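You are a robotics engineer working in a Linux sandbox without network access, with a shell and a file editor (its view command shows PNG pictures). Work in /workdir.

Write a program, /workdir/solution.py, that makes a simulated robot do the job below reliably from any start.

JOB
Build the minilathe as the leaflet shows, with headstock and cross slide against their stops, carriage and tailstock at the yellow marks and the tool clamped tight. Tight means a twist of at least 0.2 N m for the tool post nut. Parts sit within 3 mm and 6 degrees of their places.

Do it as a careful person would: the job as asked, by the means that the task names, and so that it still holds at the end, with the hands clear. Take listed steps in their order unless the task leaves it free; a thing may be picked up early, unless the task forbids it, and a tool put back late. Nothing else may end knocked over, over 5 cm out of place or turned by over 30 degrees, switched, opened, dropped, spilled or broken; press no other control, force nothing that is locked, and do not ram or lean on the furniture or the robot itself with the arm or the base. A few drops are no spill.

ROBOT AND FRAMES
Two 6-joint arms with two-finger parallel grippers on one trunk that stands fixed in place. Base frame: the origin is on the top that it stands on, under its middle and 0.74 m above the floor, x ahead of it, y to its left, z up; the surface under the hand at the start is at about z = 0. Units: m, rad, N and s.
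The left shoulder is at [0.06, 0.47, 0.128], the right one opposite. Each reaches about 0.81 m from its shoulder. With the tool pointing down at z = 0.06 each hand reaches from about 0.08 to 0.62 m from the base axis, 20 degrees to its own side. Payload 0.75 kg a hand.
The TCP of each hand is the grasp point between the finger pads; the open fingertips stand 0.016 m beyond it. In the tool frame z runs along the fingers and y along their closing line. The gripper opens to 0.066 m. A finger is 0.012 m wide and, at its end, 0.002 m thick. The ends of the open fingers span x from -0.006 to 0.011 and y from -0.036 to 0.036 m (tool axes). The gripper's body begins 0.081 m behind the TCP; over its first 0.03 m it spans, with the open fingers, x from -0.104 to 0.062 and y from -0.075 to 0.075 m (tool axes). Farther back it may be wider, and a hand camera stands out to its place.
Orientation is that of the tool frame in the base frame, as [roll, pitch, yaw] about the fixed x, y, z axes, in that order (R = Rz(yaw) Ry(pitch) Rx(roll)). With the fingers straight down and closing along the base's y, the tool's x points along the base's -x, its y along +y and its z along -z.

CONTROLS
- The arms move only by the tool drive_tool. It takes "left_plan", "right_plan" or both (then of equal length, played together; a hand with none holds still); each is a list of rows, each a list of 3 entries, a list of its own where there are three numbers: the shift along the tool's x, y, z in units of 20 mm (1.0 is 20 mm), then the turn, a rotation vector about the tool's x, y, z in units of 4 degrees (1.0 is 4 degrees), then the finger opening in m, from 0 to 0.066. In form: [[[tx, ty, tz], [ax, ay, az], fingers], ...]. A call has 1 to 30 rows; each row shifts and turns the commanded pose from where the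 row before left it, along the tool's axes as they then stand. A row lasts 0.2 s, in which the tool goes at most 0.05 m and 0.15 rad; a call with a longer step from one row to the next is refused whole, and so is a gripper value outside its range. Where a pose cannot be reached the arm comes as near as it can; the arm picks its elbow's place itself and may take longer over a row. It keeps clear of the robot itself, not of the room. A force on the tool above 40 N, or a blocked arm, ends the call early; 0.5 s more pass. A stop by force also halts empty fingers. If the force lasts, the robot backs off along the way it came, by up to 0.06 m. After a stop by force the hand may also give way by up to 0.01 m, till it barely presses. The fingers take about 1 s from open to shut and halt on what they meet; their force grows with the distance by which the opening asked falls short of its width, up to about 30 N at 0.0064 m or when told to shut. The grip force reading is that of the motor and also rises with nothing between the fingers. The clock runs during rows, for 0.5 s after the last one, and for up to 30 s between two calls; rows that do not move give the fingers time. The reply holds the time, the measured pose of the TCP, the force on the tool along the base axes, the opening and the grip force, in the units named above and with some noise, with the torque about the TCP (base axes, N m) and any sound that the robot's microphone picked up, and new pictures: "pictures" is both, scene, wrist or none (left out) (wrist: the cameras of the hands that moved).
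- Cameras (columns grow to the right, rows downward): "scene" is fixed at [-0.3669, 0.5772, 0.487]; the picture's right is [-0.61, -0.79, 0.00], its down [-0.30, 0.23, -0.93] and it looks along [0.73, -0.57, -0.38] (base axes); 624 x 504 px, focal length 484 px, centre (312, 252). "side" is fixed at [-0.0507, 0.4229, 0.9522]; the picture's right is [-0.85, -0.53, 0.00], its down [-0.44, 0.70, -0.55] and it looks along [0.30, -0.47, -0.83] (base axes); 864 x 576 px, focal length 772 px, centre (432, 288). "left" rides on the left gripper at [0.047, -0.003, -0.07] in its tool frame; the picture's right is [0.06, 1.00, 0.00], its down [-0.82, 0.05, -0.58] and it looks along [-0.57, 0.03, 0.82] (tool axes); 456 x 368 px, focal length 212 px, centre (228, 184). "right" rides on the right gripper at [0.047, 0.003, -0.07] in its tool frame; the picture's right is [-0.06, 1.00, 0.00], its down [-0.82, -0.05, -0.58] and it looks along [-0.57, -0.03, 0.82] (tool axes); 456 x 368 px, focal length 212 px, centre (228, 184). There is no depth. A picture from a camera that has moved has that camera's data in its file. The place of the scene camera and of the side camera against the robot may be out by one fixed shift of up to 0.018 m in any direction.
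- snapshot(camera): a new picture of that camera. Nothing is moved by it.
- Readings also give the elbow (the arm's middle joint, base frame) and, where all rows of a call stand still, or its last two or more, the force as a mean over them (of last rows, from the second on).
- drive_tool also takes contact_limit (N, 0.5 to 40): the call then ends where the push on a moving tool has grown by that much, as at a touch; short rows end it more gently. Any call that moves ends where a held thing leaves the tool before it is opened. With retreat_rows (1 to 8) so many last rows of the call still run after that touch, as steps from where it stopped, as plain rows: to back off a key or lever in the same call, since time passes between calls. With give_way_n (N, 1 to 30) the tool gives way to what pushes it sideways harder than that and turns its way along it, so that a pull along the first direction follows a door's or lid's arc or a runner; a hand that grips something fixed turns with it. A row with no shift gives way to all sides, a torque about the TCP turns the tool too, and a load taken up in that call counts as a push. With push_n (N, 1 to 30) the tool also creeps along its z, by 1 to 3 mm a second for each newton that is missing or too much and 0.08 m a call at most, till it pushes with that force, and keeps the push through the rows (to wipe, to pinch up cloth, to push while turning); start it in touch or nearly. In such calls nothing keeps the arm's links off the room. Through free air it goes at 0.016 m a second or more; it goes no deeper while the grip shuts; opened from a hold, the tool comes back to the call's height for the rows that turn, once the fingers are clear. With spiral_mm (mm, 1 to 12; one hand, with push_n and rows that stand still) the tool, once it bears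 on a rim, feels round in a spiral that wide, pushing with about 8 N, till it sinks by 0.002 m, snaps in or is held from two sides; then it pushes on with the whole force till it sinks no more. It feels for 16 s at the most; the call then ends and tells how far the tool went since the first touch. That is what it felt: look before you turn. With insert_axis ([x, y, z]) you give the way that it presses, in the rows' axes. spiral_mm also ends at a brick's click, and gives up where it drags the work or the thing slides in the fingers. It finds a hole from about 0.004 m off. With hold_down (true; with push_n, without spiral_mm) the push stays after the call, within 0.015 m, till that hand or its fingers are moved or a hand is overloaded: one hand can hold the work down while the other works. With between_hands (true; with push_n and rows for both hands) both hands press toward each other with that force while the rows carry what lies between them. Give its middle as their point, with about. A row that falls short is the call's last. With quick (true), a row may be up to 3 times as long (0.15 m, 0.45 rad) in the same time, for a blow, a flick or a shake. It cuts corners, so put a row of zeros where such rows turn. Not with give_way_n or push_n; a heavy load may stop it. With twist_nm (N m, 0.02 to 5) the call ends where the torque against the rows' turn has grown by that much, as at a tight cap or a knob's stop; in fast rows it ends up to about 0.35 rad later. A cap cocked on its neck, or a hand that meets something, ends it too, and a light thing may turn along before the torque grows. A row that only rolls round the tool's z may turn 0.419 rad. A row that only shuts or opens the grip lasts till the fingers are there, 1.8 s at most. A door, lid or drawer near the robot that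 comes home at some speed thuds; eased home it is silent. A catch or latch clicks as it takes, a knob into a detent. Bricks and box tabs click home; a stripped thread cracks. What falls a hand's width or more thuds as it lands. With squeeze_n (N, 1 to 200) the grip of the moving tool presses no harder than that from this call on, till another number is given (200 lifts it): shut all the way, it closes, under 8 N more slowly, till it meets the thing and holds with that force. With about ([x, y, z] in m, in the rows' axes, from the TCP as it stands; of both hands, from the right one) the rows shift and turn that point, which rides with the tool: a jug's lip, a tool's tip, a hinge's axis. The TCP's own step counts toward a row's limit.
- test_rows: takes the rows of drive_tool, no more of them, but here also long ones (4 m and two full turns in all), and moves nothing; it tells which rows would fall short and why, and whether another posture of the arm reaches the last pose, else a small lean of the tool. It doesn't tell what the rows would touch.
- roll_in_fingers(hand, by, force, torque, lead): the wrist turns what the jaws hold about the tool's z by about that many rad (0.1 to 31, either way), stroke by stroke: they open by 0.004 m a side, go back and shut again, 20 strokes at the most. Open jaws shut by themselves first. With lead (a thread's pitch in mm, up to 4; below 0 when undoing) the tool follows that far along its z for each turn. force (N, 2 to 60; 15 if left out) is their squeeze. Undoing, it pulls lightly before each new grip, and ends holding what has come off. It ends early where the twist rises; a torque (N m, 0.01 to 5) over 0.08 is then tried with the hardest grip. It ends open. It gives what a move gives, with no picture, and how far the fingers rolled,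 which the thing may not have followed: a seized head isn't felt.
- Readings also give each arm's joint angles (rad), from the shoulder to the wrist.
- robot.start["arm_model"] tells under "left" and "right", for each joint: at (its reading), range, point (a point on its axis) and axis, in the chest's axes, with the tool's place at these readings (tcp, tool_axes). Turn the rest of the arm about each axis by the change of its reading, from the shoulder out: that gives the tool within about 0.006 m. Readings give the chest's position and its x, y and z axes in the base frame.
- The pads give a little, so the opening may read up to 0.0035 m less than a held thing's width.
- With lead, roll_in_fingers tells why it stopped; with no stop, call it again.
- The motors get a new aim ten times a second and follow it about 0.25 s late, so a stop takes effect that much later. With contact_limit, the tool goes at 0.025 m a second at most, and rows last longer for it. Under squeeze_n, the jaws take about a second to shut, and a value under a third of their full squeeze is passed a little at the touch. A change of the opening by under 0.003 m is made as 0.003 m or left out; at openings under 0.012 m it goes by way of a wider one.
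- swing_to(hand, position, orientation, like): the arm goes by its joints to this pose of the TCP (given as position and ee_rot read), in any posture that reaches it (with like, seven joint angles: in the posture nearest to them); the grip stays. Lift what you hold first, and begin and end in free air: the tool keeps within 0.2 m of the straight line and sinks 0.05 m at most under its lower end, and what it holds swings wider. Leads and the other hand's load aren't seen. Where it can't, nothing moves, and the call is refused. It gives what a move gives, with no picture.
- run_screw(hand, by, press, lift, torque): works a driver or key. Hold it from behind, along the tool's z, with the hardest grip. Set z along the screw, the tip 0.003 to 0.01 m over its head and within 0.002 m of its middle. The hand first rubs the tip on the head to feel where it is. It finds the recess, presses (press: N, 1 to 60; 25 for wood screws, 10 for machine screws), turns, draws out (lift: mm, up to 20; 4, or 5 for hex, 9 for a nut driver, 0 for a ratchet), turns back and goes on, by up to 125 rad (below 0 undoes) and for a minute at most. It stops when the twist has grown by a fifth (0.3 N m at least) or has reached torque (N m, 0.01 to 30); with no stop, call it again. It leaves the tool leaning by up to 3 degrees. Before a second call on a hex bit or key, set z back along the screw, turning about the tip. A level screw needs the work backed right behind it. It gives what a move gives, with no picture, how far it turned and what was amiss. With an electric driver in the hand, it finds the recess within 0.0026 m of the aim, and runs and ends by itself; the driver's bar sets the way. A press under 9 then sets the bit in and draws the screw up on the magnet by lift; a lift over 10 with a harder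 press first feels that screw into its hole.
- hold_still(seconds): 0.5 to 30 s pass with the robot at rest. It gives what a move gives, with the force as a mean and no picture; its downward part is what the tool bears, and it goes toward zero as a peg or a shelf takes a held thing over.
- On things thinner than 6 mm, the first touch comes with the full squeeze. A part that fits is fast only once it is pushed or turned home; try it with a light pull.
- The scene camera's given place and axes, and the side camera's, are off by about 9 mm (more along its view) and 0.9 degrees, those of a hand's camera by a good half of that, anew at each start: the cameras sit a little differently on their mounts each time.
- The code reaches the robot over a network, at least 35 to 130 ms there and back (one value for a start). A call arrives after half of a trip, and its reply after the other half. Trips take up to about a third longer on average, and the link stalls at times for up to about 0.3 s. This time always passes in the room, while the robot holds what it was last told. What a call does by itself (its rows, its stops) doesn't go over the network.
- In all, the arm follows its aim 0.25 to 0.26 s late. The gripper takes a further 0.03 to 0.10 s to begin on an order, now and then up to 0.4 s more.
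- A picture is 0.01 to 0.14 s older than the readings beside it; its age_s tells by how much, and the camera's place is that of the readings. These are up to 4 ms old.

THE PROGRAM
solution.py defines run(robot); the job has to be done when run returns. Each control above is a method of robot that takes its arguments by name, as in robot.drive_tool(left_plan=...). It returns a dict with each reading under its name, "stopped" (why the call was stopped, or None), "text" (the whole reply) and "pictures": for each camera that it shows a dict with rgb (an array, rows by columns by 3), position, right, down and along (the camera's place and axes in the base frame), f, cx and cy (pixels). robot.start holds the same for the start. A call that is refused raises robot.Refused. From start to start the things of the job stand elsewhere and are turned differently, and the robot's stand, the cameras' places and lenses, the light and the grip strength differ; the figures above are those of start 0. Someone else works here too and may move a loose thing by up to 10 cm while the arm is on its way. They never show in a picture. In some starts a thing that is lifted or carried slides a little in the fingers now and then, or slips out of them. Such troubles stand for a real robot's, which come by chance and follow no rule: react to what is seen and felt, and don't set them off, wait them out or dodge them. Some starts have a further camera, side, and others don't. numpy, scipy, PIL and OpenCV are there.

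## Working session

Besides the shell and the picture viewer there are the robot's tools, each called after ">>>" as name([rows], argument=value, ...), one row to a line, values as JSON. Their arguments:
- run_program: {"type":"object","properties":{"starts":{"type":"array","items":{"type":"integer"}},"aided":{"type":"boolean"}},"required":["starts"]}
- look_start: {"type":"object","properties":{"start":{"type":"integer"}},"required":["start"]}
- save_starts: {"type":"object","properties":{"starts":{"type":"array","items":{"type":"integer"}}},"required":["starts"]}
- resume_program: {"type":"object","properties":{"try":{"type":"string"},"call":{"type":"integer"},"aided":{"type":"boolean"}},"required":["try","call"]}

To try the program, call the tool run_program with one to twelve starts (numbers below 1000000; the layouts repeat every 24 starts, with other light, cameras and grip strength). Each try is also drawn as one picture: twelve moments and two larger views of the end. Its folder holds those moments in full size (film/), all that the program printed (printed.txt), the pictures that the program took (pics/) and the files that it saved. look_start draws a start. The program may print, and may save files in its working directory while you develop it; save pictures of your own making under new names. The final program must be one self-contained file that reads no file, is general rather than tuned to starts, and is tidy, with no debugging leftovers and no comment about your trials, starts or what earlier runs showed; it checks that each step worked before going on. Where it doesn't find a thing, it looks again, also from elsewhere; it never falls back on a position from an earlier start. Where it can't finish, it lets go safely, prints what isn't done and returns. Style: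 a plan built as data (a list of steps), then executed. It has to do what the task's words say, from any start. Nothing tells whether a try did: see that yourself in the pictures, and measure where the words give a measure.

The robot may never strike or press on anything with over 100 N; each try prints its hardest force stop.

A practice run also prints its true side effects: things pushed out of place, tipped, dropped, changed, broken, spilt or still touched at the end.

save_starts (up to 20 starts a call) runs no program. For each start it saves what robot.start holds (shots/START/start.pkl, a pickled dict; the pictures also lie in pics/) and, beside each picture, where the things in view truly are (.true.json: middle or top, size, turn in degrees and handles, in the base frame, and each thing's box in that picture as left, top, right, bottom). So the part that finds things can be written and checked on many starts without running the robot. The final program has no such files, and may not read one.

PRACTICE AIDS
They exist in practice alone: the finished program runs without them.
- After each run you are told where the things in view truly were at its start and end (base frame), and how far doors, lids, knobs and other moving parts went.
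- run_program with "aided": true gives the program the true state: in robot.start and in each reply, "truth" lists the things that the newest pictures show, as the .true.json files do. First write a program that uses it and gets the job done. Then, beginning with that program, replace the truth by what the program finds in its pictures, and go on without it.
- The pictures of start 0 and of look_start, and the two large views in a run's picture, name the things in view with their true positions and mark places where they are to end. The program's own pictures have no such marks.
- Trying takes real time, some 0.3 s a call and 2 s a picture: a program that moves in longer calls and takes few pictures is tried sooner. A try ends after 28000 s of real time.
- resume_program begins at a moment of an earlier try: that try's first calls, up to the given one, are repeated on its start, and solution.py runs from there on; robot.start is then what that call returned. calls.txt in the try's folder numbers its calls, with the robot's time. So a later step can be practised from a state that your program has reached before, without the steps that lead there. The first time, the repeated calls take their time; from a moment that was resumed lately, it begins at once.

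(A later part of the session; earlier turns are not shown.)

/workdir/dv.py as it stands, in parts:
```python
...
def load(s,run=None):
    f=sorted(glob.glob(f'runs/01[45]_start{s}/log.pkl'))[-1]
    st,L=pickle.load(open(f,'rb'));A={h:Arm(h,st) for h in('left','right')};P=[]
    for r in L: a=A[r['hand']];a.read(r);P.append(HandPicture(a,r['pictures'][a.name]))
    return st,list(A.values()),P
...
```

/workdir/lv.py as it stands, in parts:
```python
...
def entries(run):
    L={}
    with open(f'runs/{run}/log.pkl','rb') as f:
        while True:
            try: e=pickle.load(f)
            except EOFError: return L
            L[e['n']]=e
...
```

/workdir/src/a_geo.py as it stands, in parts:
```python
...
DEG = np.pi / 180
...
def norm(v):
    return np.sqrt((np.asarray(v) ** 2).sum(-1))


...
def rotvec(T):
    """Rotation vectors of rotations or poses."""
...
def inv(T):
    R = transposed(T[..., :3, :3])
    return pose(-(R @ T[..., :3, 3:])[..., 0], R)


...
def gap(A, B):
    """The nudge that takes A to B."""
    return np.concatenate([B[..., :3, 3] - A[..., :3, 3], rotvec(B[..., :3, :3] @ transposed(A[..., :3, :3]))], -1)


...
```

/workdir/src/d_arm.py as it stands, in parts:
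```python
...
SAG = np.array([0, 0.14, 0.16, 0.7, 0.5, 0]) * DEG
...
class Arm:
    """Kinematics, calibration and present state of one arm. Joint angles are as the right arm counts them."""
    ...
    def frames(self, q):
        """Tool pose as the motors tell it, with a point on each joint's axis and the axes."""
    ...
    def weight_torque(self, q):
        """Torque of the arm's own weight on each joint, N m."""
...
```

View /workdir/v/a.png

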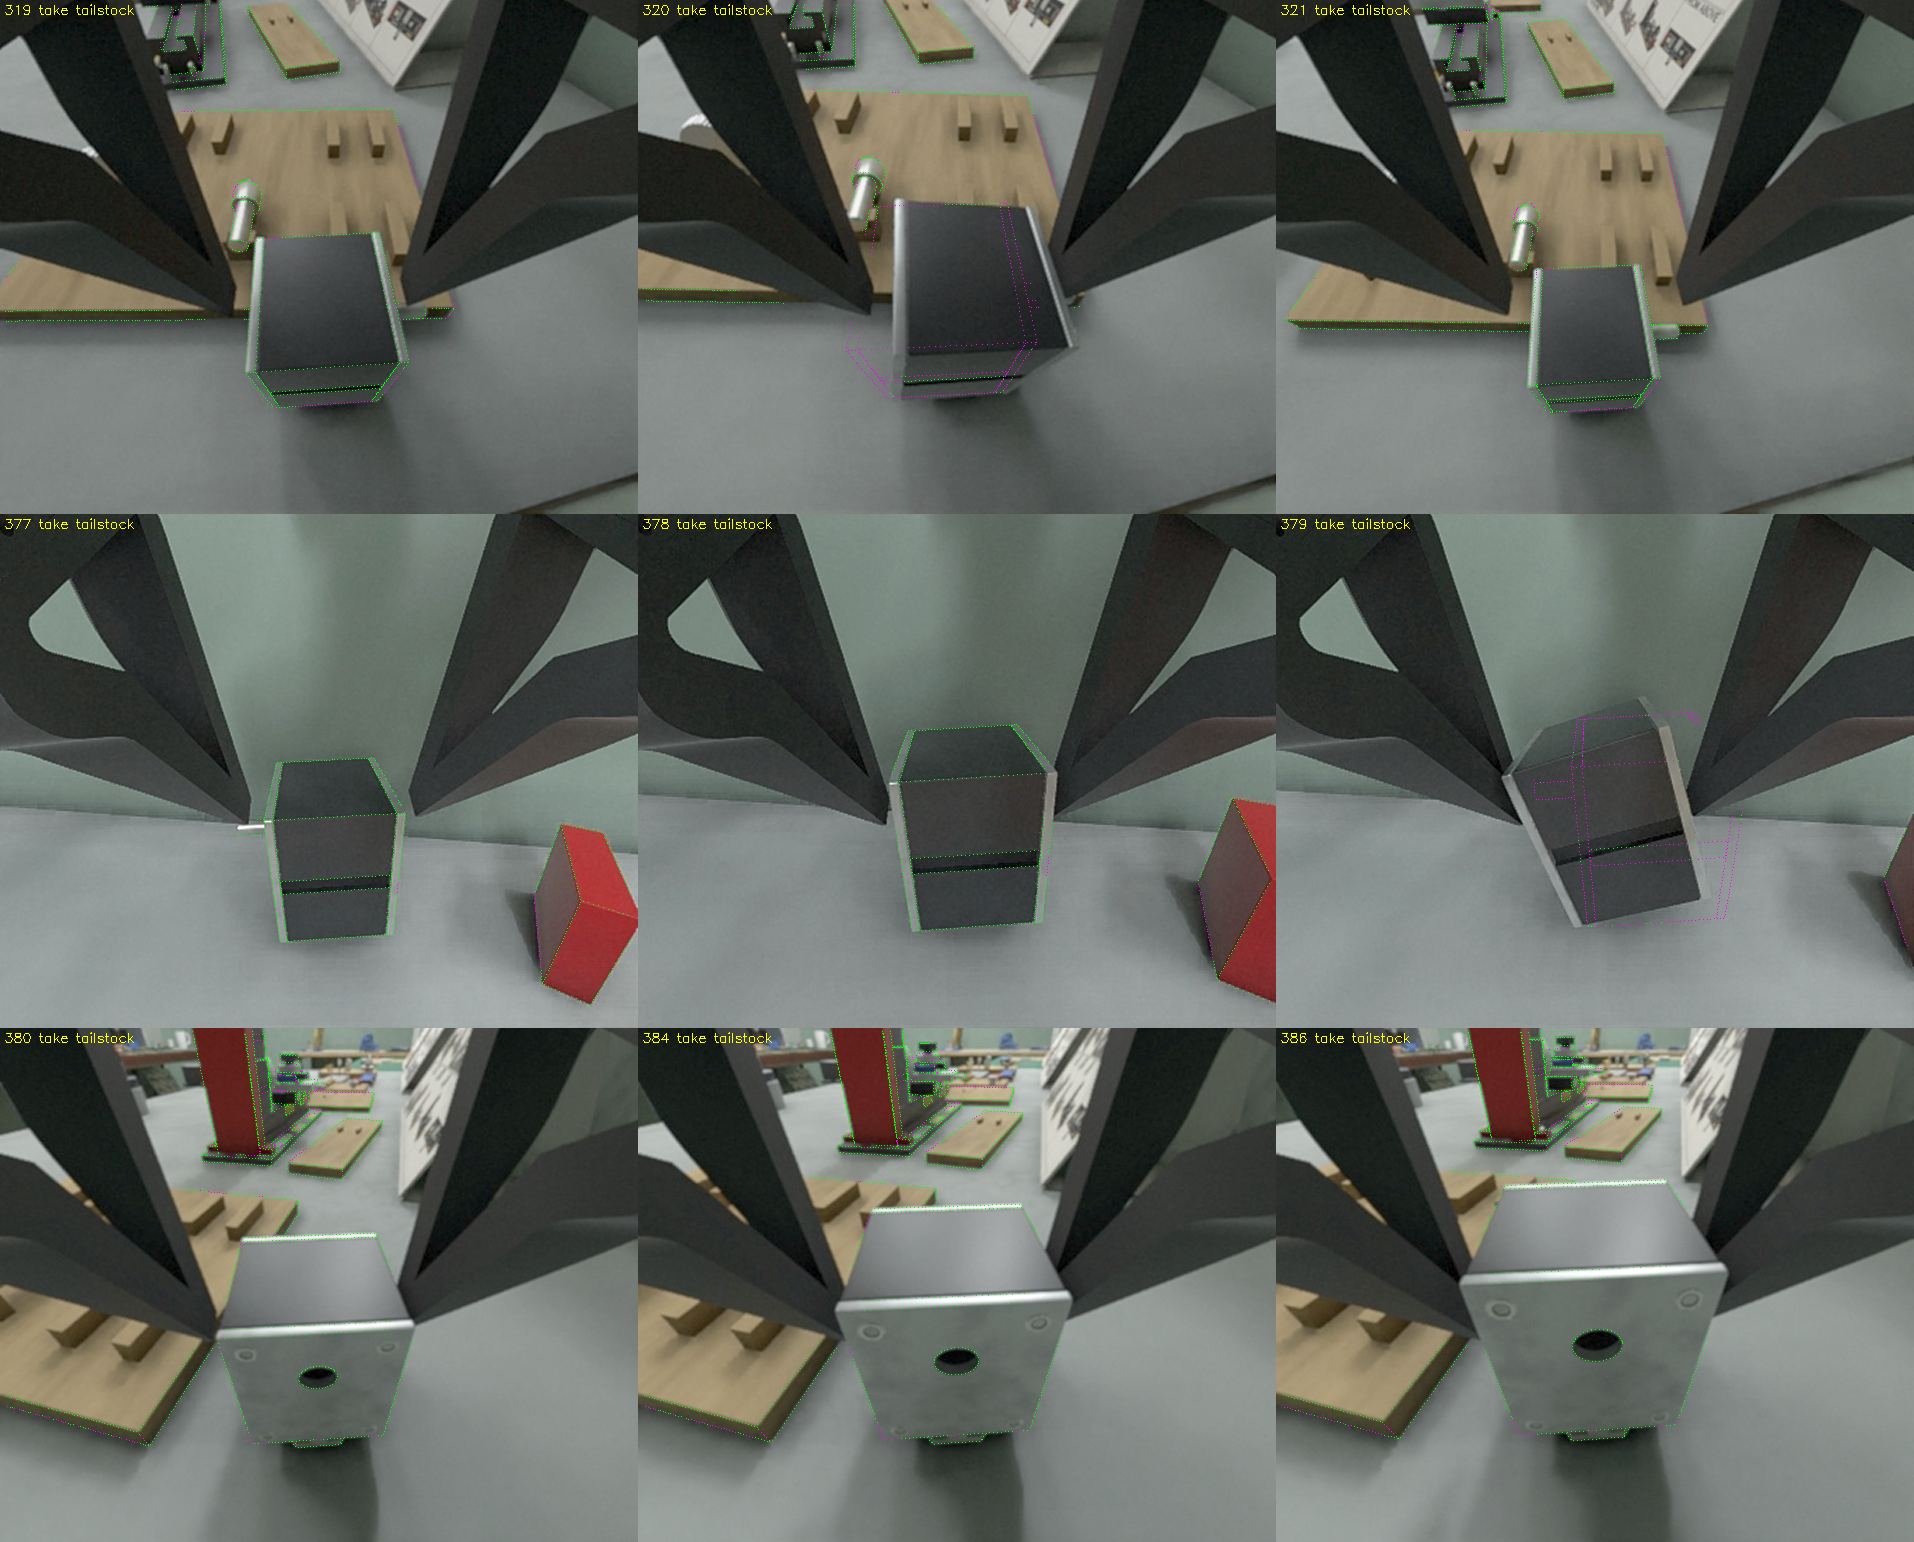

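```bash
cd /workdir; cat src/h_plan.py
```

```text
from src.g_world import *  # dev


# ---------------------------------------------------------------- keeping clear

def skin(solids, spacing):
    """Points spread over the surfaces of solids."""
    points = []
    for solid in solids:
        first, second = np.split(solid.corners, 2)
        for ring in np.linspace(first, second, int(norm(second - first).max() / spacing) + 2):
            for a, b in zip(ring, np.roll(ring, 1, 0)):
                points += list(np.linspace(a, b, int(norm(b - a) / spacing) + 1, endpoint=False))
        points += [(corner + end.mean(0)) / 2 for end in (first, second) for corner in end]
    points = np.array(points)
    return points[np.unique(np.rint(points / (0.2 * spacing)), axis=0, return_index=True)[1]]


FINGER_SKIN, HAND_SKIN = skin(fingers(0.02)[:4], 10), skin(HAND + fingers(OPEN)[4:], 26)
FINGER_CORNERS, HAND_CORNERS = Shape(*fingers(0.02)[:4]).corners, Shape(*HAND).corners
AMPLE = 30.0


@cache
def part_skin(shape):
    return skin(shape.solids, 12)


def opened(points, opening):
    """Points on the shut fingers, at an opening."""
    return points + np.outer(np.sign(points[:, 1]), Y) * opening / 2


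def hand_skin(opening):
    """Points on the hand in the tool's frame, and the margin that each one keeps."""
    tips = opened(FINGER_SKIN, opening)
    return np.r_[tips, HAND_SKIN], np.r_[(FINGERTIP[2] - tips[:, 2]) / 30, np.full(len(HAND_SKIN), 5)]


def room(things, points, margins=0.0, table=True):
    """For each set of points: the least gap between balls round them and the things, up to AMPLE."""
    flat, margins = points.reshape(-1, 3), np.broadcast_to(margins, points.shape[:-1]).ravel()
    bottom = flat[:, 2] - margins
    least = np.minimum(bottom, AMPLE) if table else np.full(len(flat), AMPLE)
    low, high = flat.min(0) - margins.max() - AMPLE, flat.max(0) + margins.max() + AMPLE
    for thing in things:
        T = thing.T
        corners = apply(T, thing.shape.corners)
        first, last = corners.min(0), corners.max(0)
        if np.all((last > low) & (first < high)):
            near = np.flatnonzero(bottom < last[2] + AMPLE)
            near = near[np.maximum(first - flat[near], flat[near] - last).max(1) - margins[near] < least[near]]
            least[near] = np.minimum(least[near], thing.shape.distance(apply(inv(T), flat[near])) - margins[near])
    return least.reshape(points.shape[:-1]).min(-1)


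def arm_room(arm, q, opening, things, held=None):
    """The least gap between the things and an arm, with what it holds, in each of several postures."""
    _, joints, axes = arm.frames(q)
    shoulder, elbow, wrist = np.moveaxis(joints[:, 1:4], 1, 0)
    bend = shoulder + (rot(-UPPER_ARM[0] / UPPER_ARM[2] * axes[:, 1]) @ (elbow - shoulder)[..., None])[..., 0]
    links = np.moveaxis(np.r_[np.linspace(shoulder, bend, 7)[4:], np.linspace(elbow, wrist, 8)], 0, 1)
    points, margins = hand_skin(opening)
    if held:
        points = np.r_[points, apply(arm.eye() @ held.local, part_skin(held.shape))]
        margins = np.pad(margins, (0, len(points) - len(margins)))
    things = things + [Thing("robot", OWN_FOOT, shift(*arm.shoulder[:2]))]
    return room(things, np.concatenate([links, apply(arm.tool(q), points)], 1), np.r_[np.linspace(52, 40, 11), margins])


def duration(arm, first, second):
    """Roughly how many rows an arm takes from one posture to another."""
    change = np.abs(second - first)
    return np.maximum(norm(change * (450, 450, 350, 150, 200, 0)) / 42, norm(change) / 0.14)


def top_pace(q):
    """The share of the full speed at which a nearly stretched arm doesn't take its own friction for a force on the tool."""
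    return np.clip((q[..., 2] / DEG - 30) / 42, 0.25, 1)


def route(arm, goal, things, held=None):
    """Closely spaced postures that lead an arm clear of the things to a goal, and the room at each; or None."""
    start, tight = arm.q, np.inf
    between = np.array([start, (start + goal) / 2, goal])
    raised = arm.solve(moved(arm.tool(between)[:, None], np.outer((25, 60, 120, 200), Z))).reshape(-1, 6)
    leant = (between[:, None] + np.array([(0, -15, 0, 0, 0, 0), (0, -20, -15, 0, 25, 0)]) * DEG).reshape(-1, 6)
    for scattered in (0, 40):
        tried = np.linspace(start, goal, scattered) + RANDOM.normal(size=(scattered, 6)) * 20 * DEG - np.array([0, 15, 0, 0, 0, 0]) * DEG
        nodes = np.r_[raised[np.isfinite(raised[:, 0])], leant, tried, [arm.parked]]
        nodes = np.r_[[start, goal], np.clip(nodes, JOINT_LOW, JOINT_HIGH)]
        gaps = arm_room(arm, nodes, arm.fingers, things, held)
        tight = min(4, gaps[:2].min() - 1)
        nodes = nodes[(gaps > 10) | (np.arange(len(nodes)) < 2)]
        costs, legs = duration(arm, nodes[:, None], nodes) + 1, {}
        for _ in range(150):
            lengths, before = shortest_path(costs, indices=0, return_predecessors=True)
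            if not np.isfinite(lengths[1]):
                break
            pairs = [(before[1], 1)]
            while pairs[0][0]:
                pairs.insert(0, (before[pairs[0][0]], pairs[0][0]))
            fresh = [pair for pair in pairs if pair not in legs]
            if not fresh:
                return tuple(np.concatenate(part) for part in zip(*map(legs.get, pairs)))
            for i, j in fresh:
                postures = np.linspace(nodes[i], nodes[j], int(2 * costs[i, j]) + 1)[1:]
                gaps = arm_room(arm, postures, arm.fingers, things, held)
                legs[i, j] = postures, gaps
                low = np.maximum(100 - arm.frames(postures)[0][:, 2, 3], 0)
                risks = ((AMPLE - gaps) / 12) ** 2 + (low / 40) ** 2 + 1 / top_pace(postures) - 1
                costs[i, j] += risks.sum() if gaps.min() > tight else np.inf
    return None


def viewpoint(arm, spot, distance, things, earlier):
    """A posture from which the camera has a good view of a spot between the fingers, unlike earlier views; or None."""
    leans = [turn(rot(Z * way * DEG) @ X, tilt) for tilt in (18, 36) for way in range(0, 360, 45)] + [shift()]
    tools = pose(spot) @ np.array(leans)[:, None] @ turn(Z, np.arange(0, 360, 30)) @ turn(Y, 180) @ shift(5, 0, -distance)
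    q = arm.solve(tools.reshape(-1, 4, 4))
    q = q[np.isfinite(q[:, 0])]
    eyes = arm.camera(q)[:, :3, 3]
    sights = unit(eyes - spot)
    novelty = np.min([norm(sights - unit(eye - spot)) for eye in earlier] + [np.full(len(q), 1.3)], 0)
    costs = strain(q) + duration(arm, arm.q, q) / 25 - 6 * novelty + 4 * np.abs(sights[:, 2] - 0.7)
    around, others = spot + 15 * VIEWS[::15], [thing for thing in things if norm(thing.middle - spot) > 20]
    best, least = None, np.inf
    for n in np.argsort(costs)[:200]:
        if costs[n] < least:
            hidden = (cast(others, eyes[n], unit(around - eyes[n]))[0] < norm(around - eyes[n]) - 30).mean()
            if hidden < 0.75 and costs[n] + 8 * hidden < least and arm_room(arm, q[n:n + 1], OPEN, things)[0] > 14:
                best, least = q[n], costs[n] + 8 * hidden
    return best


# ---------------------------------------------------------------- choosing grips

STAND_OFF, LIFT, PICK_GAP, RELEASE_GAP, LEAST_ROOM, THIN, REGRIP_COST = 40, 30, 5, 3, 0.4, 16, 6
PAD_MIDDLE = 2.5


@dataclass(eq=False)
class Grip:
    """The tool's pose in a part's frame."""
    T: np.ndarray
    width: float
    cost: float = 0


@dataclass
class Place:
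    """The poses through which a held part comes to rest, or backwards, through which it's taken away.

    The gap is the room for each finger as it comes or goes. A thin part that lies askew is twisted into the last pose as
    the fingers shut.
    """
    path: np.ndarray
    gap: float
    cost: float = 0
    kind: str = "rest"
    short: float = 0
    askew: Thing = None


def pinched(name, axis, width, middle, depth, cost):
    """The grips all round a closing line that don't touch the part elsewhere."""
    other = np.roll(axis, 1)
    poses = (pose(middle, np.array([np.c_[np.cross(side * axis, other), side * axis, other] for side in SIDES]))[:, None]
             @ turn(Y, np.arange(0, 360, 15)) @ shift(-PAD_MIDDLE * (name != "nut"), 0, depth - FINGERTIP[2])).reshape(-1, 4, 4)
    points, margins = hand_skin(width + 2 * RELEASE_GAP)
    clear = room([Thing(name, SHAPES[name], shift())], apply(poses, points), margins, table=False) > 0.5
    return [Grip(T, width, cost) for T in poses[clear]]


@cache
def grips(name):
    """All the good ways to grip a part."""
    return [grip for rank, (axis, width, middle, depths) in enumerate(PINCHES[name]) for depth in depths
            for grip in pinched(name, axis, width, middle, depth, rank + 0.7 * (depth < depths[0]))]


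@cache
def odd_grips(name):
    """Shallower grips, and grips away from the middle of the faces."""
    shape, found = SHAPES[name], []
    for rank, (axis, width, middle, depths) in enumerate(PINCHES[name]):
        asides = [] if shape.round else [by * np.roll(axis, n) for by in (-20, -9, 9, 20) for n in (1, 2)]
        for aside, less in [(0 * X, 2), (0 * X, 4)] + [(aside, 0) for aside in asides] + [(aside, 3) for aside in asides]:
            if shape.distance(middle + 1.2 * aside + np.outer(SIDES, axis) * (width / 2 - 1.2)).max() < 0.3 or not aside.any():
                found += pinched(name, axis, width, middle + aside, depths[-1] - less, rank + 2 + less / 3 + norm(aside) / 10)
    return found


def symmetries(name, flips=False):
    """The turns that leave a part as it is."""
    shape = SHAPES[name]
    turns = turn(Z, np.arange(0, 360, 15 if shape.round else 180 if name == "stop" else 360))
    return np.r_[turns, turns @ pose(2 * shape.centre) @ turn(X, 180)] if flips and name == "ring" else turns


def from_above(T, height=LIFT):
    return moved(T, np.outer((height, height / 3, 0), Z))


def pick_places(part):
    """The ways to take up a loose part: as it lies, or twisting it a little."""
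    T = moved(part.T, Z * max(-apply(part.T, part.shape.corners)[:, 2].min(), 0))
    places = [Place(from_above(T @ twin), PICK_GAP) for twin in symmetries(part.name, flips=True)]
    for degrees in (-36, -18, 18, 36) * any(width < THIN for _, width, *_ in PINCHES[part.name]) * (not part.shape.round):
        twisted = pose(part.middle) @ turn(Z, degrees) @ pose(-part.middle) @ T
        places.append(Place(from_above(twisted), 2.5 * PICK_GAP, 5 + abs(degrees) / 8, askew=Thing(part.name, part.shape, T)))
    return places


def rests(part, things, ups, avoided=()):
    """Places where a part can be set down on the free table with one of some axes up, well away from avoided things."""
    places, spots = [], np.c_[even_points(260) * (440, 760) + (90, -440), np.full(260, 6)]
    free = np.minimum(clearance(things, spots, table=False), clearance(avoided, spots, table=False) - 60)
    for rank, up in enumerate(ups):
        T = pose(R=Rotation.align_vectors(Z, up)[0].as_matrix()) @ pose(-part.shape.centre)
        corners = apply(T, part.shape.corners)
        spare = free - norm(corners[:, :2]).max()
        chosen = np.flatnonzero(spare > 10)[:60]
        for n, yaw in product(chosen, np.arange(0, 360, 30)):
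            rest = shift(*spots[n, :2], -corners[:, 2].min()) @ turn(Z, yaw + 7 * n) @ T
            places.append(Place(from_above(rest), PICK_GAP, 0.7 * rank + 8 / spare[n]))
    return places


def strain(q):
    """A cost for joints near the ends of their ranges."""
    return 2 * np.exp(-np.minimum(q - JOINT_LOW, JOINT_HIGH - q) / (7 * DEG)).sum(-1)


def rough_costs(arms, places, choices):
    """For each place, and each arm with each grip: a lower bound of the cost of holding the part there."""
    tools = np.array([place.path[-1] for place in places])[:, None] @ np.array([grip.T for grip in choices])
    corners = np.array([np.r_[HAND_CORNERS, opened(FINGER_CORNERS, grip.width + 2 * RELEASE_GAP)] for grip in choices])
    lowest = np.concatenate([np.einsum("pgi,gci->pgc", some[..., 2, :3], corners, optimize=True).min(-1)
                             for some in np.array_split(tools, len(tools) // 100 + 1)]) + tools[..., 2, 3]
    costs = np.full((len(arms),) + lowest.shape, np.inf)
    for arm, cost in zip(arms, costs):
        stretch = norm(apply(tools, -WRIST_TO_TCP * Z) - arm.shoulder) / (norm(UPPER_ARM) + FOREARM)
        near = (lowest > 0.5) & (stretch < 1)
        cost[near] = (np.nan_to_num(strain(arm.solve(tools[near], exact=False)), nan=np.inf)
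                      + 3.5 * (1 + tools[near][:, 2, 2]) + 2 * stretch[near] ** 6)
    return np.hstack(costs + [grip.cost for grip in choices]) + [[place.cost] for place in places]


def hand_way(arm, grip, place, things):
    """The postures in which an arm holds a part along a place's path, and the least room on that and on the way out."""
    tools, count = place.path @ grip.T, len(place.path)
    q = arm.solve(np.r_[tools, tools[-1] @ pose(np.outer((0, 0.2, 0.5, 1), -STAND_OFF * Z))])
    unfit = (place.kind == "screw" and tools[-1, 2, 2] > -0.995) or (place.askew and grip.width > THIN)
    if unfit or not np.abs(np.diff(q, axis=0)).max() < 25 * DEG:
        return q, 0
    least = arm_room(arm, q[count:], min(grip.width + 2 * place.gap, OPEN), things + [place.askew] * bool(place.askew)).min()
    return q, min(least, arm_room(arm, q[:count], grip.width, things).min()) if least > LEAST_ROOM else 0


def fitting(arms, places, choices, things, count=1):
    """The first few pairs of an arm and one of some grips, cheapest first, that have room at one of the places."""
    if not choices:
        return []
    costs, holds, found = rough_costs(arms, places, choices), list(product(arms, choices)), []
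    order = np.argsort(costs, axis=None)[:np.isfinite(costs).sum()]
    for row, column in zip(*np.unravel_index(order[::len(order) // 1500 + 1], costs.shape)):
        if len(found) < count and holds[column] not in found and hand_way(*holds[column], places[row], things)[1] > LEAST_ROOM:
            found.append(holds[column])
    return found


def in_the_way(things, points, margin):
    return [thing for thing in things if room([thing], points, table=False).min() < margin]


def blur(arm, grip, part, things, picture):
    """How far a gripped part's origin could be off without the hand's camera showing it, in pictures like a given one."""
    view = copy(picture)
    view.arm, view.width, view.usable, view.T = arm, grip.width, picture.usable.copy(), part.T @ grip.T @ arm.eye()
    view.mask_fingers()
    edges, steps = Edges(view, part, [part] + [thing for thing in things if view.may_show(thing)], 0), play_in_hand(grip.T)
    points, _, slopes = edges.now()
    J = gradients(part.T, points, slopes) @ steps
    return np.sqrt(np.trace(steps[:3] @ np.linalg.solve(np.eye(6) + J.T * edges.trust @ J / np.hypot(1, edges.length / 50), steps[:3].T)))


def further_cost(arm, grip, place, part, things, picture):
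    """What a place costs beyond the rough cost: for tight room, strain, a poor view and likeness to failed tries."""
    q, least = hand_way(arm, grip, place, things)
    if least <= LEAST_ROOM:
        return np.inf
    seen = blur(arm, grip, Thing(part.name, part.shape, place.path[-1]), things, picture)
    failed = sum(4 * np.exp(-norm(gap(tool, place.path[-1] @ grip.T) / six(40, 25)) ** 2) for tool in part.failed_tries)
    return (strain(q).max() - strain(q[len(place.path) - 1]) + 4 / least + failed
            + (1 if place.kind == "rest" else 4) * max(seen - 0.25, 0))


def cheapest(picks, seats, stops):
    """Rows and columns of the cheapest way from a pick to a seat in cost tables, with up to three stops to change grip."""
    values = [seats.min(0)]
    for _ in range(3 if len(stops) else 0):
        onward = (stops + values[-1]).min(1)[:, None]
        values.append(np.minimum(values[0], REGRIP_COST + (stops + onward).min(0)))
    totals = picks.min(0) + values[-1]
    column = totals.argmin()
    chain = [(picks[:, column].argmin(), column)]
    while values.pop()[column] < seats[:, column].min():
        onward = stops + values[-1]
        row = (stops[:, column] + onward.min(1)).argmin()
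        chain += [(len(picks) + len(seats) + row, column), (len(picks) + len(seats) + row, onward[row].argmin())]
        column = chain[-1][1]
    return chain + [(len(picks) + seats[:, column].argmin(), column)], totals.min()


@dataclass
class Move:
    """One arm takes a part at one place and brings it to another."""
    arm: Arm
    grip: Grip
    source: Place
    target: Place
    cost: float


def plan_move(arms, part, sources, targets, things, picture, holding=None):
    """The first move of the cheapest way to bring a part to one of the targets, or None. Holding is an arm and its grip."""
    if not targets:
        return None
    choices = grips(part.name) + ([holding[1]] if holding else [])
    for places in (targets,) if holding else (sources, targets):
        if len(fitting(arms, places, choices, things, 2)) < 2:
            choices = choices + [grip for _, grip in fitting(arms, places, odd_grips(part.name), things, 12)]
    places, ends = sources + targets, [len(sources), len(sources) + len(targets)]
    costs, checked, best = rough_costs(arms, places, choices), set(), None
    holds = list(product(arms, choices))
    if holding:
        costs[:ends[0]] = np.inf
        costs[0, holds.index(holding)] = 0
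        checked.add((0, holds.index(holding)))
    for ups in ([], RESTS[part.name][:1], RESTS[part.name][1:]):
        more = rests(part, things, ups) if sources[0].kind != "slot" else []
        if more:
            rough = rough_costs(arms, more, choices)
            useful = np.flatnonzero(np.isfinite(rough).any(1))
            places, costs = places + [more[row] for row in useful], np.r_[costs, rough[useful]]
        for patience in np.arange(0.3, 25, 0.03):
            chain, bound = cheapest(*np.split(costs, ends))
            if bound == np.inf or (best and best.cost < bound + patience):
                break
            for row, column in chain:
                if (row, column) not in checked and bound < np.inf:
                    extra = further_cost(*holds[column], places[row], part, things, picture)
                    costs[row, column], bound = costs[row, column] + extra, bound + extra
                    checked.add((row, column))
            if bound < (best.cost if best else np.inf):
                best = Move(*holds[chain[0][1]], places[chain[0][0]], places[chain[1][0]], bound)
        STATS.append(round(patience / .03))  # dev
        if best and best.cost < REGRIP_COST * (4 if ups else 2):
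            break
    return best


STATS = []  # dev
```

```bash
cd /workdir; cat src/d_arm.py; cat > t81.py <<'EOF'
import sys; from lv import *
run=sys.argv[1]; L=entries(run)
for n in range(int(sys.argv[2]),int(sys.argv[3])+1):
    e=L[n-1]; print(n,e['tag'][:8],'q',e['q']/DEG,'aim-q',(e['aim']-e['q'])/DEG,'trim',e['trim']/DEG,'tool',e['tool'][:3,3].round(1))
EOF
python3 t81.py 032_start82 375 386
```

```text
from src.a_geo import *  # dev


# ---------------------------------------------------------------- one arm

UPPER_ARM, FOREARM, WRIST_TO_TCP = np.array([59.55, 0, 300]), 300.0, 200.0
# The part of each joint's range that is used: elbow up, and clear of the stretched elbow and wrist.
JOINT_LOW = np.array([-75, -75, 24, -135, 8, -173]) * DEG
JOINT_HIGH = np.array([75, 68, 165, 135, 124, 173]) * DEG
OUTWARD_WAIST = 63 * DEG
FLANGE = turn(Y, 90)[:3, :3]
OPEN = 66.0
FINGERTIP = np.array([3.0, 0, 16])
# How far an aim has to lead each joint to overcome its friction; how that grows, and how the joint sags, per N m of the
# arm's own weight; and how far the joint gives per N mm of load.
DEAD_BAND = np.array([0.14, 0.19, 0.33, 0.07, 0.07, 0.2]) * DEG
BAND_GROWTH = np.array([0, 0.082, 0, 0, 0, 0]) * DEG
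SAG = np.array([0, 0.14, 0.16, 0.7, 0.5, 0]) * DEG
GIVE = DEG / np.array([1800, 4500, 4300, 440, 700, 200])
# Spread of an arm's errors: joint zeros, camera mount, place and lean of the foot, flex under its own weight, and a
# rest in each joint that changes with the posture.
POSTURE_SPREAD = np.array([0.05, 0.05, 0.05, 0.1, 0.1, 0.1]) * DEG
CALIBRATION_SPREAD = np.r_[np.array([1, 0.4, 0.4, 2.5, 2.5, 2.5]) * DEG, six((0.4, 0.3, 0.7), 0.4), six((4, 4, 1.5), 0.3)[:5],
                           np.full(3, 0.15 * DEG), POSTURE_SPREAD]


class Arm:
    """Kinematics, calibration and present state of one arm. Joint angles are as the right arm counts them."""

    def __init__(self, name, start):
        self.name = name
        self.side = side = 1 if name == "left" else -1
        self.shoulder = (np.array(start["arm_model"][name]["point"][1]) + start["chest position"]) * 1000
        self.signs = np.array([-side, 1, 1, -side, 1, -side])
        along = unit(np.array([-0.573, 0.034 * side, 0.819]))
        right = unit(np.cross([-0.817, 0.049 * side, -0.574], along))
        self.mount = pose((47.3, -2.8 * side, -70), np.c_[right, np.cross(along, right), along])
        self.calibration = np.zeros(len(CALIBRATION_SPREAD))
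        self.read(start)
        self.aim, self.trim, self.anchored, self.fingers, self.load, self.stops = self.q, np.zeros(6), False, OPEN, 0, 0
        self.parked = self.station(0, 300, 0, 0, 480)

    def frames(self, q):
        """Tool pose as the motors tell it, with a point on each joint's axis and the axes."""
        R = rot(q[..., None] * np.array([Z, Y, Y, X, Y, X]) - np.outer(np.arange(6) == 2, Y * np.pi / 2))
        for joint in range(1, 6):
            R[..., joint, :, :] = R[..., joint - 1, :, :] @ R[..., joint, :, :]
        elbow = self.shoulder + R[..., 1, :, :] @ UPPER_ARM
        wrist = elbow + R[..., 2, :, 0] * FOREARM
        points = np.stack(np.broadcast_arrays(self.shoulder, self.shoulder, elbow, wrist, wrist, wrist), -2)
        axes = transposed(R)[..., np.arange(6), (2, 1, 1, 0, 1, 0), :]
        return pose(wrist + WRIST_TO_TCP * R[..., 5, :, 0], R[..., 5, :, :] @ FLANGE), points, axes

    def jacobian(self, q, about=(0, 0, 0)):
        """How a point given in the tool's frame shifts, and the tool turns, with each joint."""
        T, points, axes = self.frames(q)
        return transposed(np.concatenate([np.cross(axes, apply(T, about)[..., None, :] - points), axes], -1))

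    def weight_torque(self, q):
        """Torque of the arm's own weight on each joint, N m."""
        T, points, axes = self.frames(q)
        shoulder, elbow, wrist = np.moveaxis(points[..., 1:4, :], -2, 0)
        centres = np.stack([0.3 * shoulder + 0.7 * elbow, (elbow + wrist) / 2, apply(T, (-10, 0, -110))], -2)
        levers = (centres[..., None, :, :] - points[..., None, :]) / 1000
        torques = 7.7 * (levers[..., 0] * axes[..., 1:2] - levers[..., 1] * axes[..., :1])
        return (torques * (np.arange(6)[:, None] <= (1, 2, 5))).sum(-1)

    def errors(self, q, calibration):
        """What has to be added to the joint readings, and the pose that takes the told foot to the true one."""
        c, zero = calibration, 0 * calibration[..., :1]
        flex = np.concatenate([zero, zero, c[..., 17:20], zero], -1) * self.weight_torque(q)
        foot = nudge(pose(self.shoulder), np.concatenate([c[..., 12:17], zero], -1)) @ pose(-self.shoulder)
        return c[..., :6] + c[..., 20:] + flex, foot

    def tool(self, q=None, calibration=None):
        """True pose of the tool."""
        q = self.q if q is None else q
        offsets, foot = self.errors(q, self.calibration if calibration is None else calibration)
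        return foot @ self.frames(q + offsets)[0]

    def eye(self, calibration=None):
        """True pose of the hand camera in the tool's frame."""
        error = (self.calibration if calibration is None else calibration)[..., 6:12]
        return nudge(pose(FINGERTIP), error) @ pose(-FINGERTIP) @ self.mount

    def camera(self, q=None, calibration=None):
        return self.tool(q, calibration) @ self.eye(calibration)

    @property
    def T(self):
        """What the hand holds is placed against its camera."""
        return self.camera()

    def solve(self, T, exact=True):
        """Joint readings at which the tool is truly at T; not a number where the arm can't get there."""
        T = inv(self.errors(self.q, self.calibration)[1]) @ T
        x, y, z = np.moveaxis(T[..., :3, 3] - WRIST_TO_TCP * T[..., :3, 2] - self.shoulder, -1, 0)
        out, upper, kink = np.hypot(x, y), norm(UPPER_ARM), np.arctan2(UPPER_ARM[0], UPPER_ARM[2])
        reach, waist = np.clip(np.hypot(out, z), 20, upper + FOREARM - 0.1), np.arctan2(y, x)
        shoulder = np.arctan2(out, z) - kink - np.arccos((upper ** 2 + reach ** 2 - FOREARM ** 2) / (2 * upper * reach))
        elbow = np.pi + kink - np.arccos((upper ** 2 + FOREARM ** 2 - reach ** 2) / (2 * upper * FOREARM))
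        forearm = rot(Z * waist[..., None]) @ rot(Y * (shoulder + elbow - np.pi / 2)[..., None])
        M = transposed(forearm) @ T[..., :3, :3] @ FLANGE.T
        q = np.stack([waist, shoulder, elbow, np.arctan2(M[..., 1, 0], -M[..., 2, 0]),
                      np.arccos(np.clip(M[..., 0, 0], -1, 1)), np.arctan2(M[..., 0, 1], M[..., 0, 2])], -1)
        q = q - self.errors(q if exact else self.q, self.calibration)[0]
        within = ((q > JOINT_LOW) & (q < JOINT_HIGH)).all(-1) & (self.side * q[..., 0] < OUTWARD_WAIST)
        return np.where(within[..., None], q, np.nan)

    def station(self, waist, reach, roll, tilt=15, height=415):
        """A posture with the wrist at a reach and height, turned toward the other arm by the waist, and the tool down."""
        return self.solve(shift(*self.shoulder[:2]) @ turn(Z, -self.side * waist) @ shift(reach, 0, height) @ turn(Z, roll)
                          @ turn(Y, 180 + tilt) @ shift(0, 0, WRIST_TO_TCP))

    def read(self, reply):
        """Takes the readings of a reply; the fine position reading sharpens the coarse joint angles."""
        name = self.name
        q = np.array(reply[name + "_joint angles"])[[0, 1, 3, 4, 5, 6]] * self.signs
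        told = pose(np.array(reply[name + "_position"]) * 1000, Rotation.from_euler("xyz", reply[name + "_ee_rot"]).as_matrix())
        weights = 1 / six(0.07, 0.06)
        J = self.jacobian(q) * weights[:, None]
        self.q = q + np.linalg.solve(J.T @ J + np.eye(6) / 0.0006 ** 2, J.T @ (gap(self.frames(q)[0], told) * weights))
        self.width, self.twist = reply[name + "_gripper_width"] * 1000, -told[:3, 2] @ reply[name + "_moment"]

    def aims(self, postures, push=(0, 0, 0), about=(0, 0, 0)):
        """The aims that take the joints through postures against their friction, pushing with a point of the tool."""
        change = np.diff(postures, axis=0, prepend=[self.q])
        lead = np.sign(change) * (np.abs(change) > 0.02 * DEG)
        loads = np.asarray(push) @ self.jacobian(postures, about)[:, :3] + self.load * self.jacobian(postures, FINGERTIP)[:, 2]
        weight = self.weight_torque(postures)
        return postures - SAG * weight - self.trim + (DEAD_BAND + BAND_GROWTH * np.abs(weight)) * lead + GIVE * loads, lead[-1]

    def rows(self, aims):
        """Rows that lead the commanded pose through joint aims, and the aim that each row ends at."""
        path = [self.aim]
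        for aim in aims:
            count = excess = 1
            while excess >= 1:
                count = int(np.ceil(count * excess))
                part = np.linspace(path[-1], aim, count + 1)
                poses = self.frames(part)[0]
                steps = gap(poses[:-1], poses[1:])
                excess = max(norm(steps[:, :3]).max() / 42, norm(steps[:, 3:]).max() / 0.14)
            path += list(part[1:])
        poses = self.frames(np.array(path))[0]
        steps = inv(poses[:-1]) @ poses[1:]
        return [[(s[:3, 3] / 20).tolist(), (rotvec(s) / (4 * DEG)).tolist(), self.fingers / 1000] for s in steps], path[1:]
375 take tai q [ -13.59   25.99   81.28   15.33   77.99 -122.72] aim-q [ 0.11  1.03 -2.68  0.27  0.64 -0.44] trim [-0.01  0.13 -0.41  0.06  0.35  0.25] tool [ 505.7 -527.7   89.8]
376 take tai q [ -13.14   25.99   81.22   14.89   78.   -121.58] aim-q [ 0.43  0.93 -2.43 -0.03  0.61 -0.05] trim [-0.07 -0.12 -0.16  0.04  0.1   0.25] tool [ 506.1 -525.9   89.7]
377 take tai q [ -13.1    26.18   81.18   14.91   77.99 -121.51] aim-q [ 0.52  1.1  -2.77 -0.17  0.86 -0.02] trim [-0.16 -0.52  0.24  0.07 -0.14  0.25] tool [ 506.3 -525.5   88.5]
378 take tai q [ -13.     26.68   80.66   14.81   78.52 -121.5 ] aim-q [ 0.45  1.03 -2.76 -0.07  0.69 -0.47] trim [-0.25 -0.84  0.64  0.15 -0.38  0.24] tool [ 506.7 -525.1   87.1]
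379 take tai q [ -12.36   27.36   83.15   14.9    75.01 -121.82] aim-q [ 0.45  1.22 -2.3   0.1   0.66 -0.39] trim [-0.27 -1.01  1.04  0.15 -0.45  0.25] tool [ 506.  -520.2   68.9]
380 take tai q [ -12.44   27.79   82.64   15.12   75.11 -121.91] aim-q [ 0.2   1.01 -2.91  0.04  0.84  0.13] trim [-0.29 -1.18  1.44  0.14 -0.54  0.23] tool [ 508.1 -520.6   68. ]
381 take tai q [ -12.43   27.8    82.6    15.12   75.1  -121.69] aim-q [ 0.47  1.08 -3.02 -0.01  1.04 -0.07] trim [-0.31 -1.2   1.5   0.16 -0.61  0.16] tool [ 508.3 -520.6   68.1]
382 take tai q [ -12.05   28.44   84.23   15.48   73.02 -122.22] aim-q [ 0.51  1.14 -2.32 -0.14  0.76 -0.16] trim [-0.32 -1.24  1.5   0.16 -0.73  0.21] tool [ 506.9 -516.5   55.1]
383 take tai q [ -12.03   28.61   84.1    15.44   73.33 -121.79] aim-q [ 0.3   1.03 -2.84 -0.22  0.66 -0.14] trim [-0.34 -1.29  1.5   0.24 -0.75  0.11] tool [ 506.4 -516.2   54.6]
384 take tai q [ -12.03   28.48   84.     15.21   73.25 -122.07] aim-q [ 0.32 -0.43 -2.73 -0.08  0.53 -0.34] trim [-0.34 -1.28  1.5   0.27 -0.67  0.2 ] tool [ 507.1 -517.1   55.8]
385 take tai q [ -11.83   28.83   84.76   15.22   71.92 -122.07] aim-q [ 0.46  1.17 -2.27  0.13  0.93 -0.18] trim [-0.34 -1.31  1.5   0.23 -0.62  0.18] tool [ 507.  -515.8   49.2]
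386 take tai q [ -11.88   29.13   84.69   15.45   72.35 -122.19] aim-q [ 0.19  0.95 -2.88 -0.01  0.76 -0.3 ] trim [-0.33 -1.34  1.5   0.17 -0.75  0.18] tool [ 506.  -515.3   47.4]
```

```bash
cd /workdir; cat > t82.py <<'EOF'
import sys; from lv import *
for s in sys.argv[1:]:
    run='032_start'+s; L=entries(run); st=pickle.load(open(f'runs/{run}/start.pkl','rb')); A={n:Arm(n,st) for n in('left','right')}
    rows=[]; 
    for n in sorted(L):
        e=L[n]; a=A[e['arm']]
        if 'aim' not in e or not e['tag'].startswith('take'): continue
        q=e['q']; rest=q-SAG*a.weight_torque(q)
        g=gap(a.frames(rest)[0],a.frames(e['aim'])[0]); d=a.frames(e['aim'])[0][:3,3]-a.frames(rest)[0][:3,3]
        key=(e['tag'],e['arm'])
        if not rows or rows[-1][0]!=key: rows.append([key,n,[]])
        rows[-1][2].append(np.r_[d,norm(g[3:])/DEG,np.abs(e['trim']).max()/DEG])
    print(s,' | '.join('%s%s %d: %.0f %.1f'%(k[0][5:9],k[1][0].upper(),n,norm(np.median(v,0)[:3]),np.max(v,0)[4]) for k,n,v in rows))
EOF
python3 t82.py 82 83 85 86 89 94 95 76 77 79 87 92
```

```text
82 headR 62: 5 0.5 | gearL 100: 6 0.2 | gearR 114: 7 0.6 | chucL 134: 4 0.3 | motoL 153: 10 0.4 | motoR 164: 10 0.7 | guarL 179: 2 0.4 | guarR 190: 6 0.8 | carrR 251: 7 0.6 | slidR 274: 13 0.7 | postR 293: 9 0.7 | toolR 311: 5 0.9 | ringR 324: 8 0.6 | nutR 340: 8 0.5 | tailR 374: 9 1.5
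83 headR 89: 5 0.3 | gearL 132: 8 0.7 | chucL 150: 9 0.5 | motoL 169: 13 0.6 | guarL 182: 5 0.8 | carrR 217: 6 0.5 | slidR 238: 10 1.4 | postL 258: 6 0.4 | toolR 273: 2 0.7 | ringR 287: 4 0.7 | nutR 303: 7 0.2 | tailR 338: 8 0.6 | centR 358: 5 0.9 | stopR 382: 6 0.8 | wheeR 404: 4 1.0
85 headR 72: 6 0.3 | gearL 97: 5 0.3 | gearR 109: 5 0.4 | chucL 131: 2 0.4 | motoR 159: 7 1.0 | guarL 178: 7 0.3 | guarR 192: 6 0.5 | carrR 214: 5 0.5 | slidR 232: 7 0.8 | postR 251: 11 0.9 | toolR 266: 8 0.5 | ringR 281: 9 0.5 | nutR 298: 7 0.3 | tailR 349: 7 0.4 | centR 371: 5 0.5 | stopR 390: 5 0.6
86 headR 55: 6 0.5 | gearL 111: 5 0.2 | chucR 128: 12 0.7 | motoL 147: 4 0.3 | guarL 180: 7 0.3 | carrR 202: 4 1.0 | slidR 225: 9 0.7 | postL 247: 6 0.4 | postR 270: 8 0.6 | toolR 289: 3 0.5 | ringR 303: 10 0.4 | nutR 319: 5 0.6 | tailR 376: 5 0.6 | centR 396: 3 0.9 | stopR 418: 4 0.7
89 headR 55: 8 0.5 | gearL 91: 7 0.6 | chucR 108: 8 1.3 | motoL 130: 4 0.6 | motoR 176: 9 1.5 | guarL 206: 5 0.5 | carrR 227: 4 0.2 | slidR 264: 12 0.3 | postR 282: 11 0.4 | toolR 299: 6 0.4 | ringR 316: 8 0.2 | nutR 330: 6 0.2 | tailR 367: 7 0.8 | centR 418: 5 0.6 | stopR 434: 1 1.5
94 headR 55: 5 0.4 | gearL 109: 5 0.5 | chucL 128: 6 0.3 | motoL 147: 8 0.2 | guarL 161: 7 0.3 | carrR 179: 5 0.2 | slidL 199: 6 0.2 | postR 219: 6 0.2 | toolR 235: 7 0.3 | ringR 251: 9 0.3 | nutR 270: 6 0.4 | tailR 309: 7 0.7 | centR 390: 8 0.5 | stopR 406: 5 0.9
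95 headR 58: 8 0.3 | gearL 82: 5 0.4 | chucL 96: 6 0.4 | motoL 112: 4 0.1 | guarL 128: 5 0.4 | carrR 148: 6 0.4 | slidL 169: 6 0.4 | slidR 181: 6 0.4 | postL 197: 4 0.7 | postR 228: 8 0.6 | toolR 245: 7 0.8 | ringR 289: 9 0.5 | nutR 305: 9 0.6 | tailR 352: 4 0.6 | centR 372: 6 0.4 | stopR 392: 4 1.0
76 postR 55: 3 0.2 | nutR 70: 7 0.3 | headR 128: 10 0.4 | gearL 151: 5 0.3 | gearR 164: 6 0.5 | chucR 191: 8 0.5 | motoR 212: 6 0.4 | guarR 232: 9 0.7 | carrR 252: 3 0.4 | slidL 277: 6 0.2 | postR 309: 3 0.9 | toolR 338: 8 0.4 | ringR 374: 5 0.3 | nutR 409: 7 0.2
77 headR 55: 5 0.3 | gearL 91: 3 0.3 | gearR 105: 6 0.2 | chucL 130: 5 0.4 | chucR 143: 6 0.6 | motoR 162: 8 0.3 | guarL 184: 7 0.3 | guarR 197: 3 0.5 | carrR 234: 4 0.6 | slidR 253: 7 0.7 | postR 286: 7 0.7 | toolR 309: 6 0.7 | ringR 325: 10 0.7 | nutR 340: 7 0.8
79 headR 89: 4 0.6 | gearL 130: 4 0.3 | gearR 143: 5 0.5 | chucL 160: 1 0.4 | motoL 181: 3 0.4 | motoR 205: 7 0.3 | guarL 224: 5 0.3 | guarR 237: 6 0.3 | carrR 257: 5 0.5 | slidL 280: 5 0.3 | postR 298: 9 0.5 | toolR 315: 6 0.4
87 headR 89: 7 0.2 | gearL 113: 4 0.2 | gearR 126: 7 0.3 | chucL 140: 4 0.3 | motoL 157: 4 0.2 | motoR 169: 10 0.3 | guarL 189: 6 0.5 | guarR 204: 3 0.3 | carrR 223: 4 0.3 | slidL 245: 5 0.3 | postR 262: 10 0.3 | toolR 277: 11 0.5 | ringR 292: 12 0.6 | nutR 309: 13 0.5 | tailR 342: 8 1.0 | centR 389: 10 0.9 | stopR 409: 6 0.4
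92 postR 55: 2 0.4 | headR 136: 1 0.6 | gearL 175: 5 0.5 | chucL 189: 6 0.5 | motoL 208: 5 0.3 | guarL 225: 6 0.6 | carrR 244: 5 0.7 | slidL 265: 7 0.5 | postR 297: 7 0.5 | toolR 314: 7 1.4 | ringR 332: 8 0.7 | nutR 349: 9 0.9 | tailR 400: 4 1.2
```

```bash
cd /workdir; cat > t83.py <<'EOF'
import sys; from lv import *
for s in sys.argv[1:]:
    run='032_start'+s; L=entries(run); st=pickle.load(open(f'runs/{run}/start.pkl','rb')); a=Arm('right',st)
    v=[]
    for n in sorted(L):
        e=L[n]
        if 'aim' not in e or e['arm']!='right' or e['tag'].startswith('mount') or e['tag']=='drag': continue
        q=e['q']; rest=q-SAG*a.weight_torque(q); A,R=a.frames(e['aim'])[0],a.frames(rest)[0]
        v.append(np.r_[n,A[:3,3]-R[:3,3],rotvec(A@inv(R))/DEG,(e['aim']-rest)/DEG])
    v=np.array(v); print(s)
    for part in np.array_split(v,9): print('  ',np.median(part,0).round(1))
EOF
python3 t83.py 82 87 89; grep -n "STOP" runs/032_start8[279]/notes.txt | cut -c1-260
```

```text
82
   [10.  -0.7 -0.2  0.2  0.  -0.1  0.   0.  -0.2  0.3 -0.1 -0.2  0.2]
   [49.  -1.5 -0.8 -4.7 -0.1  0.6 -0.1 -0.1  0.6  0.4 -0.  -0.2 -0.1]
   [70.  -0.8 -2.1 -4.4 -0.3  0.1  0.1 -0.1  0.3  0.6 -0.2 -0.4 -0.1]
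   [168.   -1.5  -3.   -8.6  -0.7   0.3   0.2   0.2   0.4   1.    0.   -0.5  -0.2]
   [213.5  -1.3  -0.4  -3.5  -0.    0.   -0.1  -0.1   0.4   0.3   0.   -0.5  -0.1]
   [233.5  -1.6  -1.1  -5.8  -0.2   0.1   0.    0.    0.5   0.8   0.1  -0.6  -0.4]
   [298.5  -1.   -2.1  -7.9  -0.5   0.4   0.   -0.1   0.7   0.7  -0.   -0.5  -0.1]
   [375.5   5.   -0.2  -5.6  -0.1   0.4   0.7   0.2   1.9  -1.8  -0.2   0.6  -0.1]
   [395.5   6.7  -0.1  -5.1  -0.1   0.2   0.8   0.1   1.5  -1.9  -0.1   0.5  -0.4]
87
   [ 8.  -0.2  0.4 -0.5 -0.   0.1  0.   0.1  0.2  0.2 -0.1 -0.2  0.1]
   [43.  -1.5  0.  -4.7 -0.2  0.6 -0.1  0.1  0.8  0.2  0.   0.   0.1]
   [60.   0.1  0.3 -4.4 -0.2  0.4 -0.2  0.1  0.7  0.  -0.1  0.1  0.2]
   [89.  -0.5 -0.  -6.3 -0.3  0.5 -0.   0.   0.8  0.1  0.  -0.   0.1]
   [176.   -0.2  -1.   -4.1  -0.2   0.3  -0.1  -0.1   0.7   0.    0.2  -0.1  -0. ]
   [277.   -0.3  -2.8  -8.3  -0.8   0.6  -0.1  -0.1   0.8   0.6   0.1  -0.3  -0. ]
   [313.   -3.5  -5.1  -9.   -0.5   0.9  -0.4  -0.5   0.5   0.9  -0.1  -0.3   0.1]
   [358.   -3.5  -3.8  -7.1  -0.3   0.8  -0.6  -0.3   0.4   1.   -0.1  -0.4   0.3]
   [374.5  -3.5  -3.3  -6.   -0.5   0.9  -0.6  -0.2   0.5   1.   -0.2  -0.4   0.4]
89
   [ 8.  -1.4  0.  -0.2 -0.1 -0.  -0.1  0.1 -0.5  0.3 -0.1 -0.2  0.2]
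   [43.  -2.9  1.  -4.4 -0.3  0.6 -0.   0.3  0.6  0.4  0.  -0.2  0.3]
   [60.  -2.7  0.7 -5.5 -0.2  0.3 -0.1  0.3  0.4  0.2 -0.1  0.1  0.4]
   [113.    1.4   2.1  -8.2  -0.7   0.3  -0.2  -0.1   1.6  -1.7  -0.1   0.5   0.5]
   [228.   -1.4  -0.6  -3.2  -0.5   0.1  -0.    0.1   0.5   0.4  -0.1  -0.2   0.1]
   [302.   -1.4  -0.4  -6.9  -0.8   0.5  -0.    0.1   0.8   0.1  -0.2   0.    0.2]
   [370.   -2.7   0.2  -5.4   0.    0.6  -0.2   0.1   0.7   0.3  -0.3   0.    0.5]
   [387.    0.1   0.4  -2.6  -0.    0.4  -0.1   0.1   0.3   0.   -0.2  -0.    0.4]
   [421.   -2.3  -0.2  -2.9  -0.2   0.   -0.3   0.2   0.4   0.6  -0.   -0.2   0.7]
runs/032_start89/notes.txt:104:   626 c200 p147 STOP stopped in row 4 (left hand): the held thing left the tool; the commanded pose is now the measured one  position: [0.0, -0.0001, 0.1281] chest axes: [[1.0, 0.0, 0.0], [0.0, 1.0, 0.0], [0.0, 0.0, 1.0]] stoppe
runs/032_start89/notes.txt:133:   778 c253 p183 STOP stopped in row 11 (right hand): the held thing left the tool; the commanded pose is now the measured one osition: [0.0, -0.0001, 0.1281] chest axes: [[1.0, 0.0, 0.0], [0.0, 1.0, 0.0], [0.0, 0.0, 1.0]] stoppe
```

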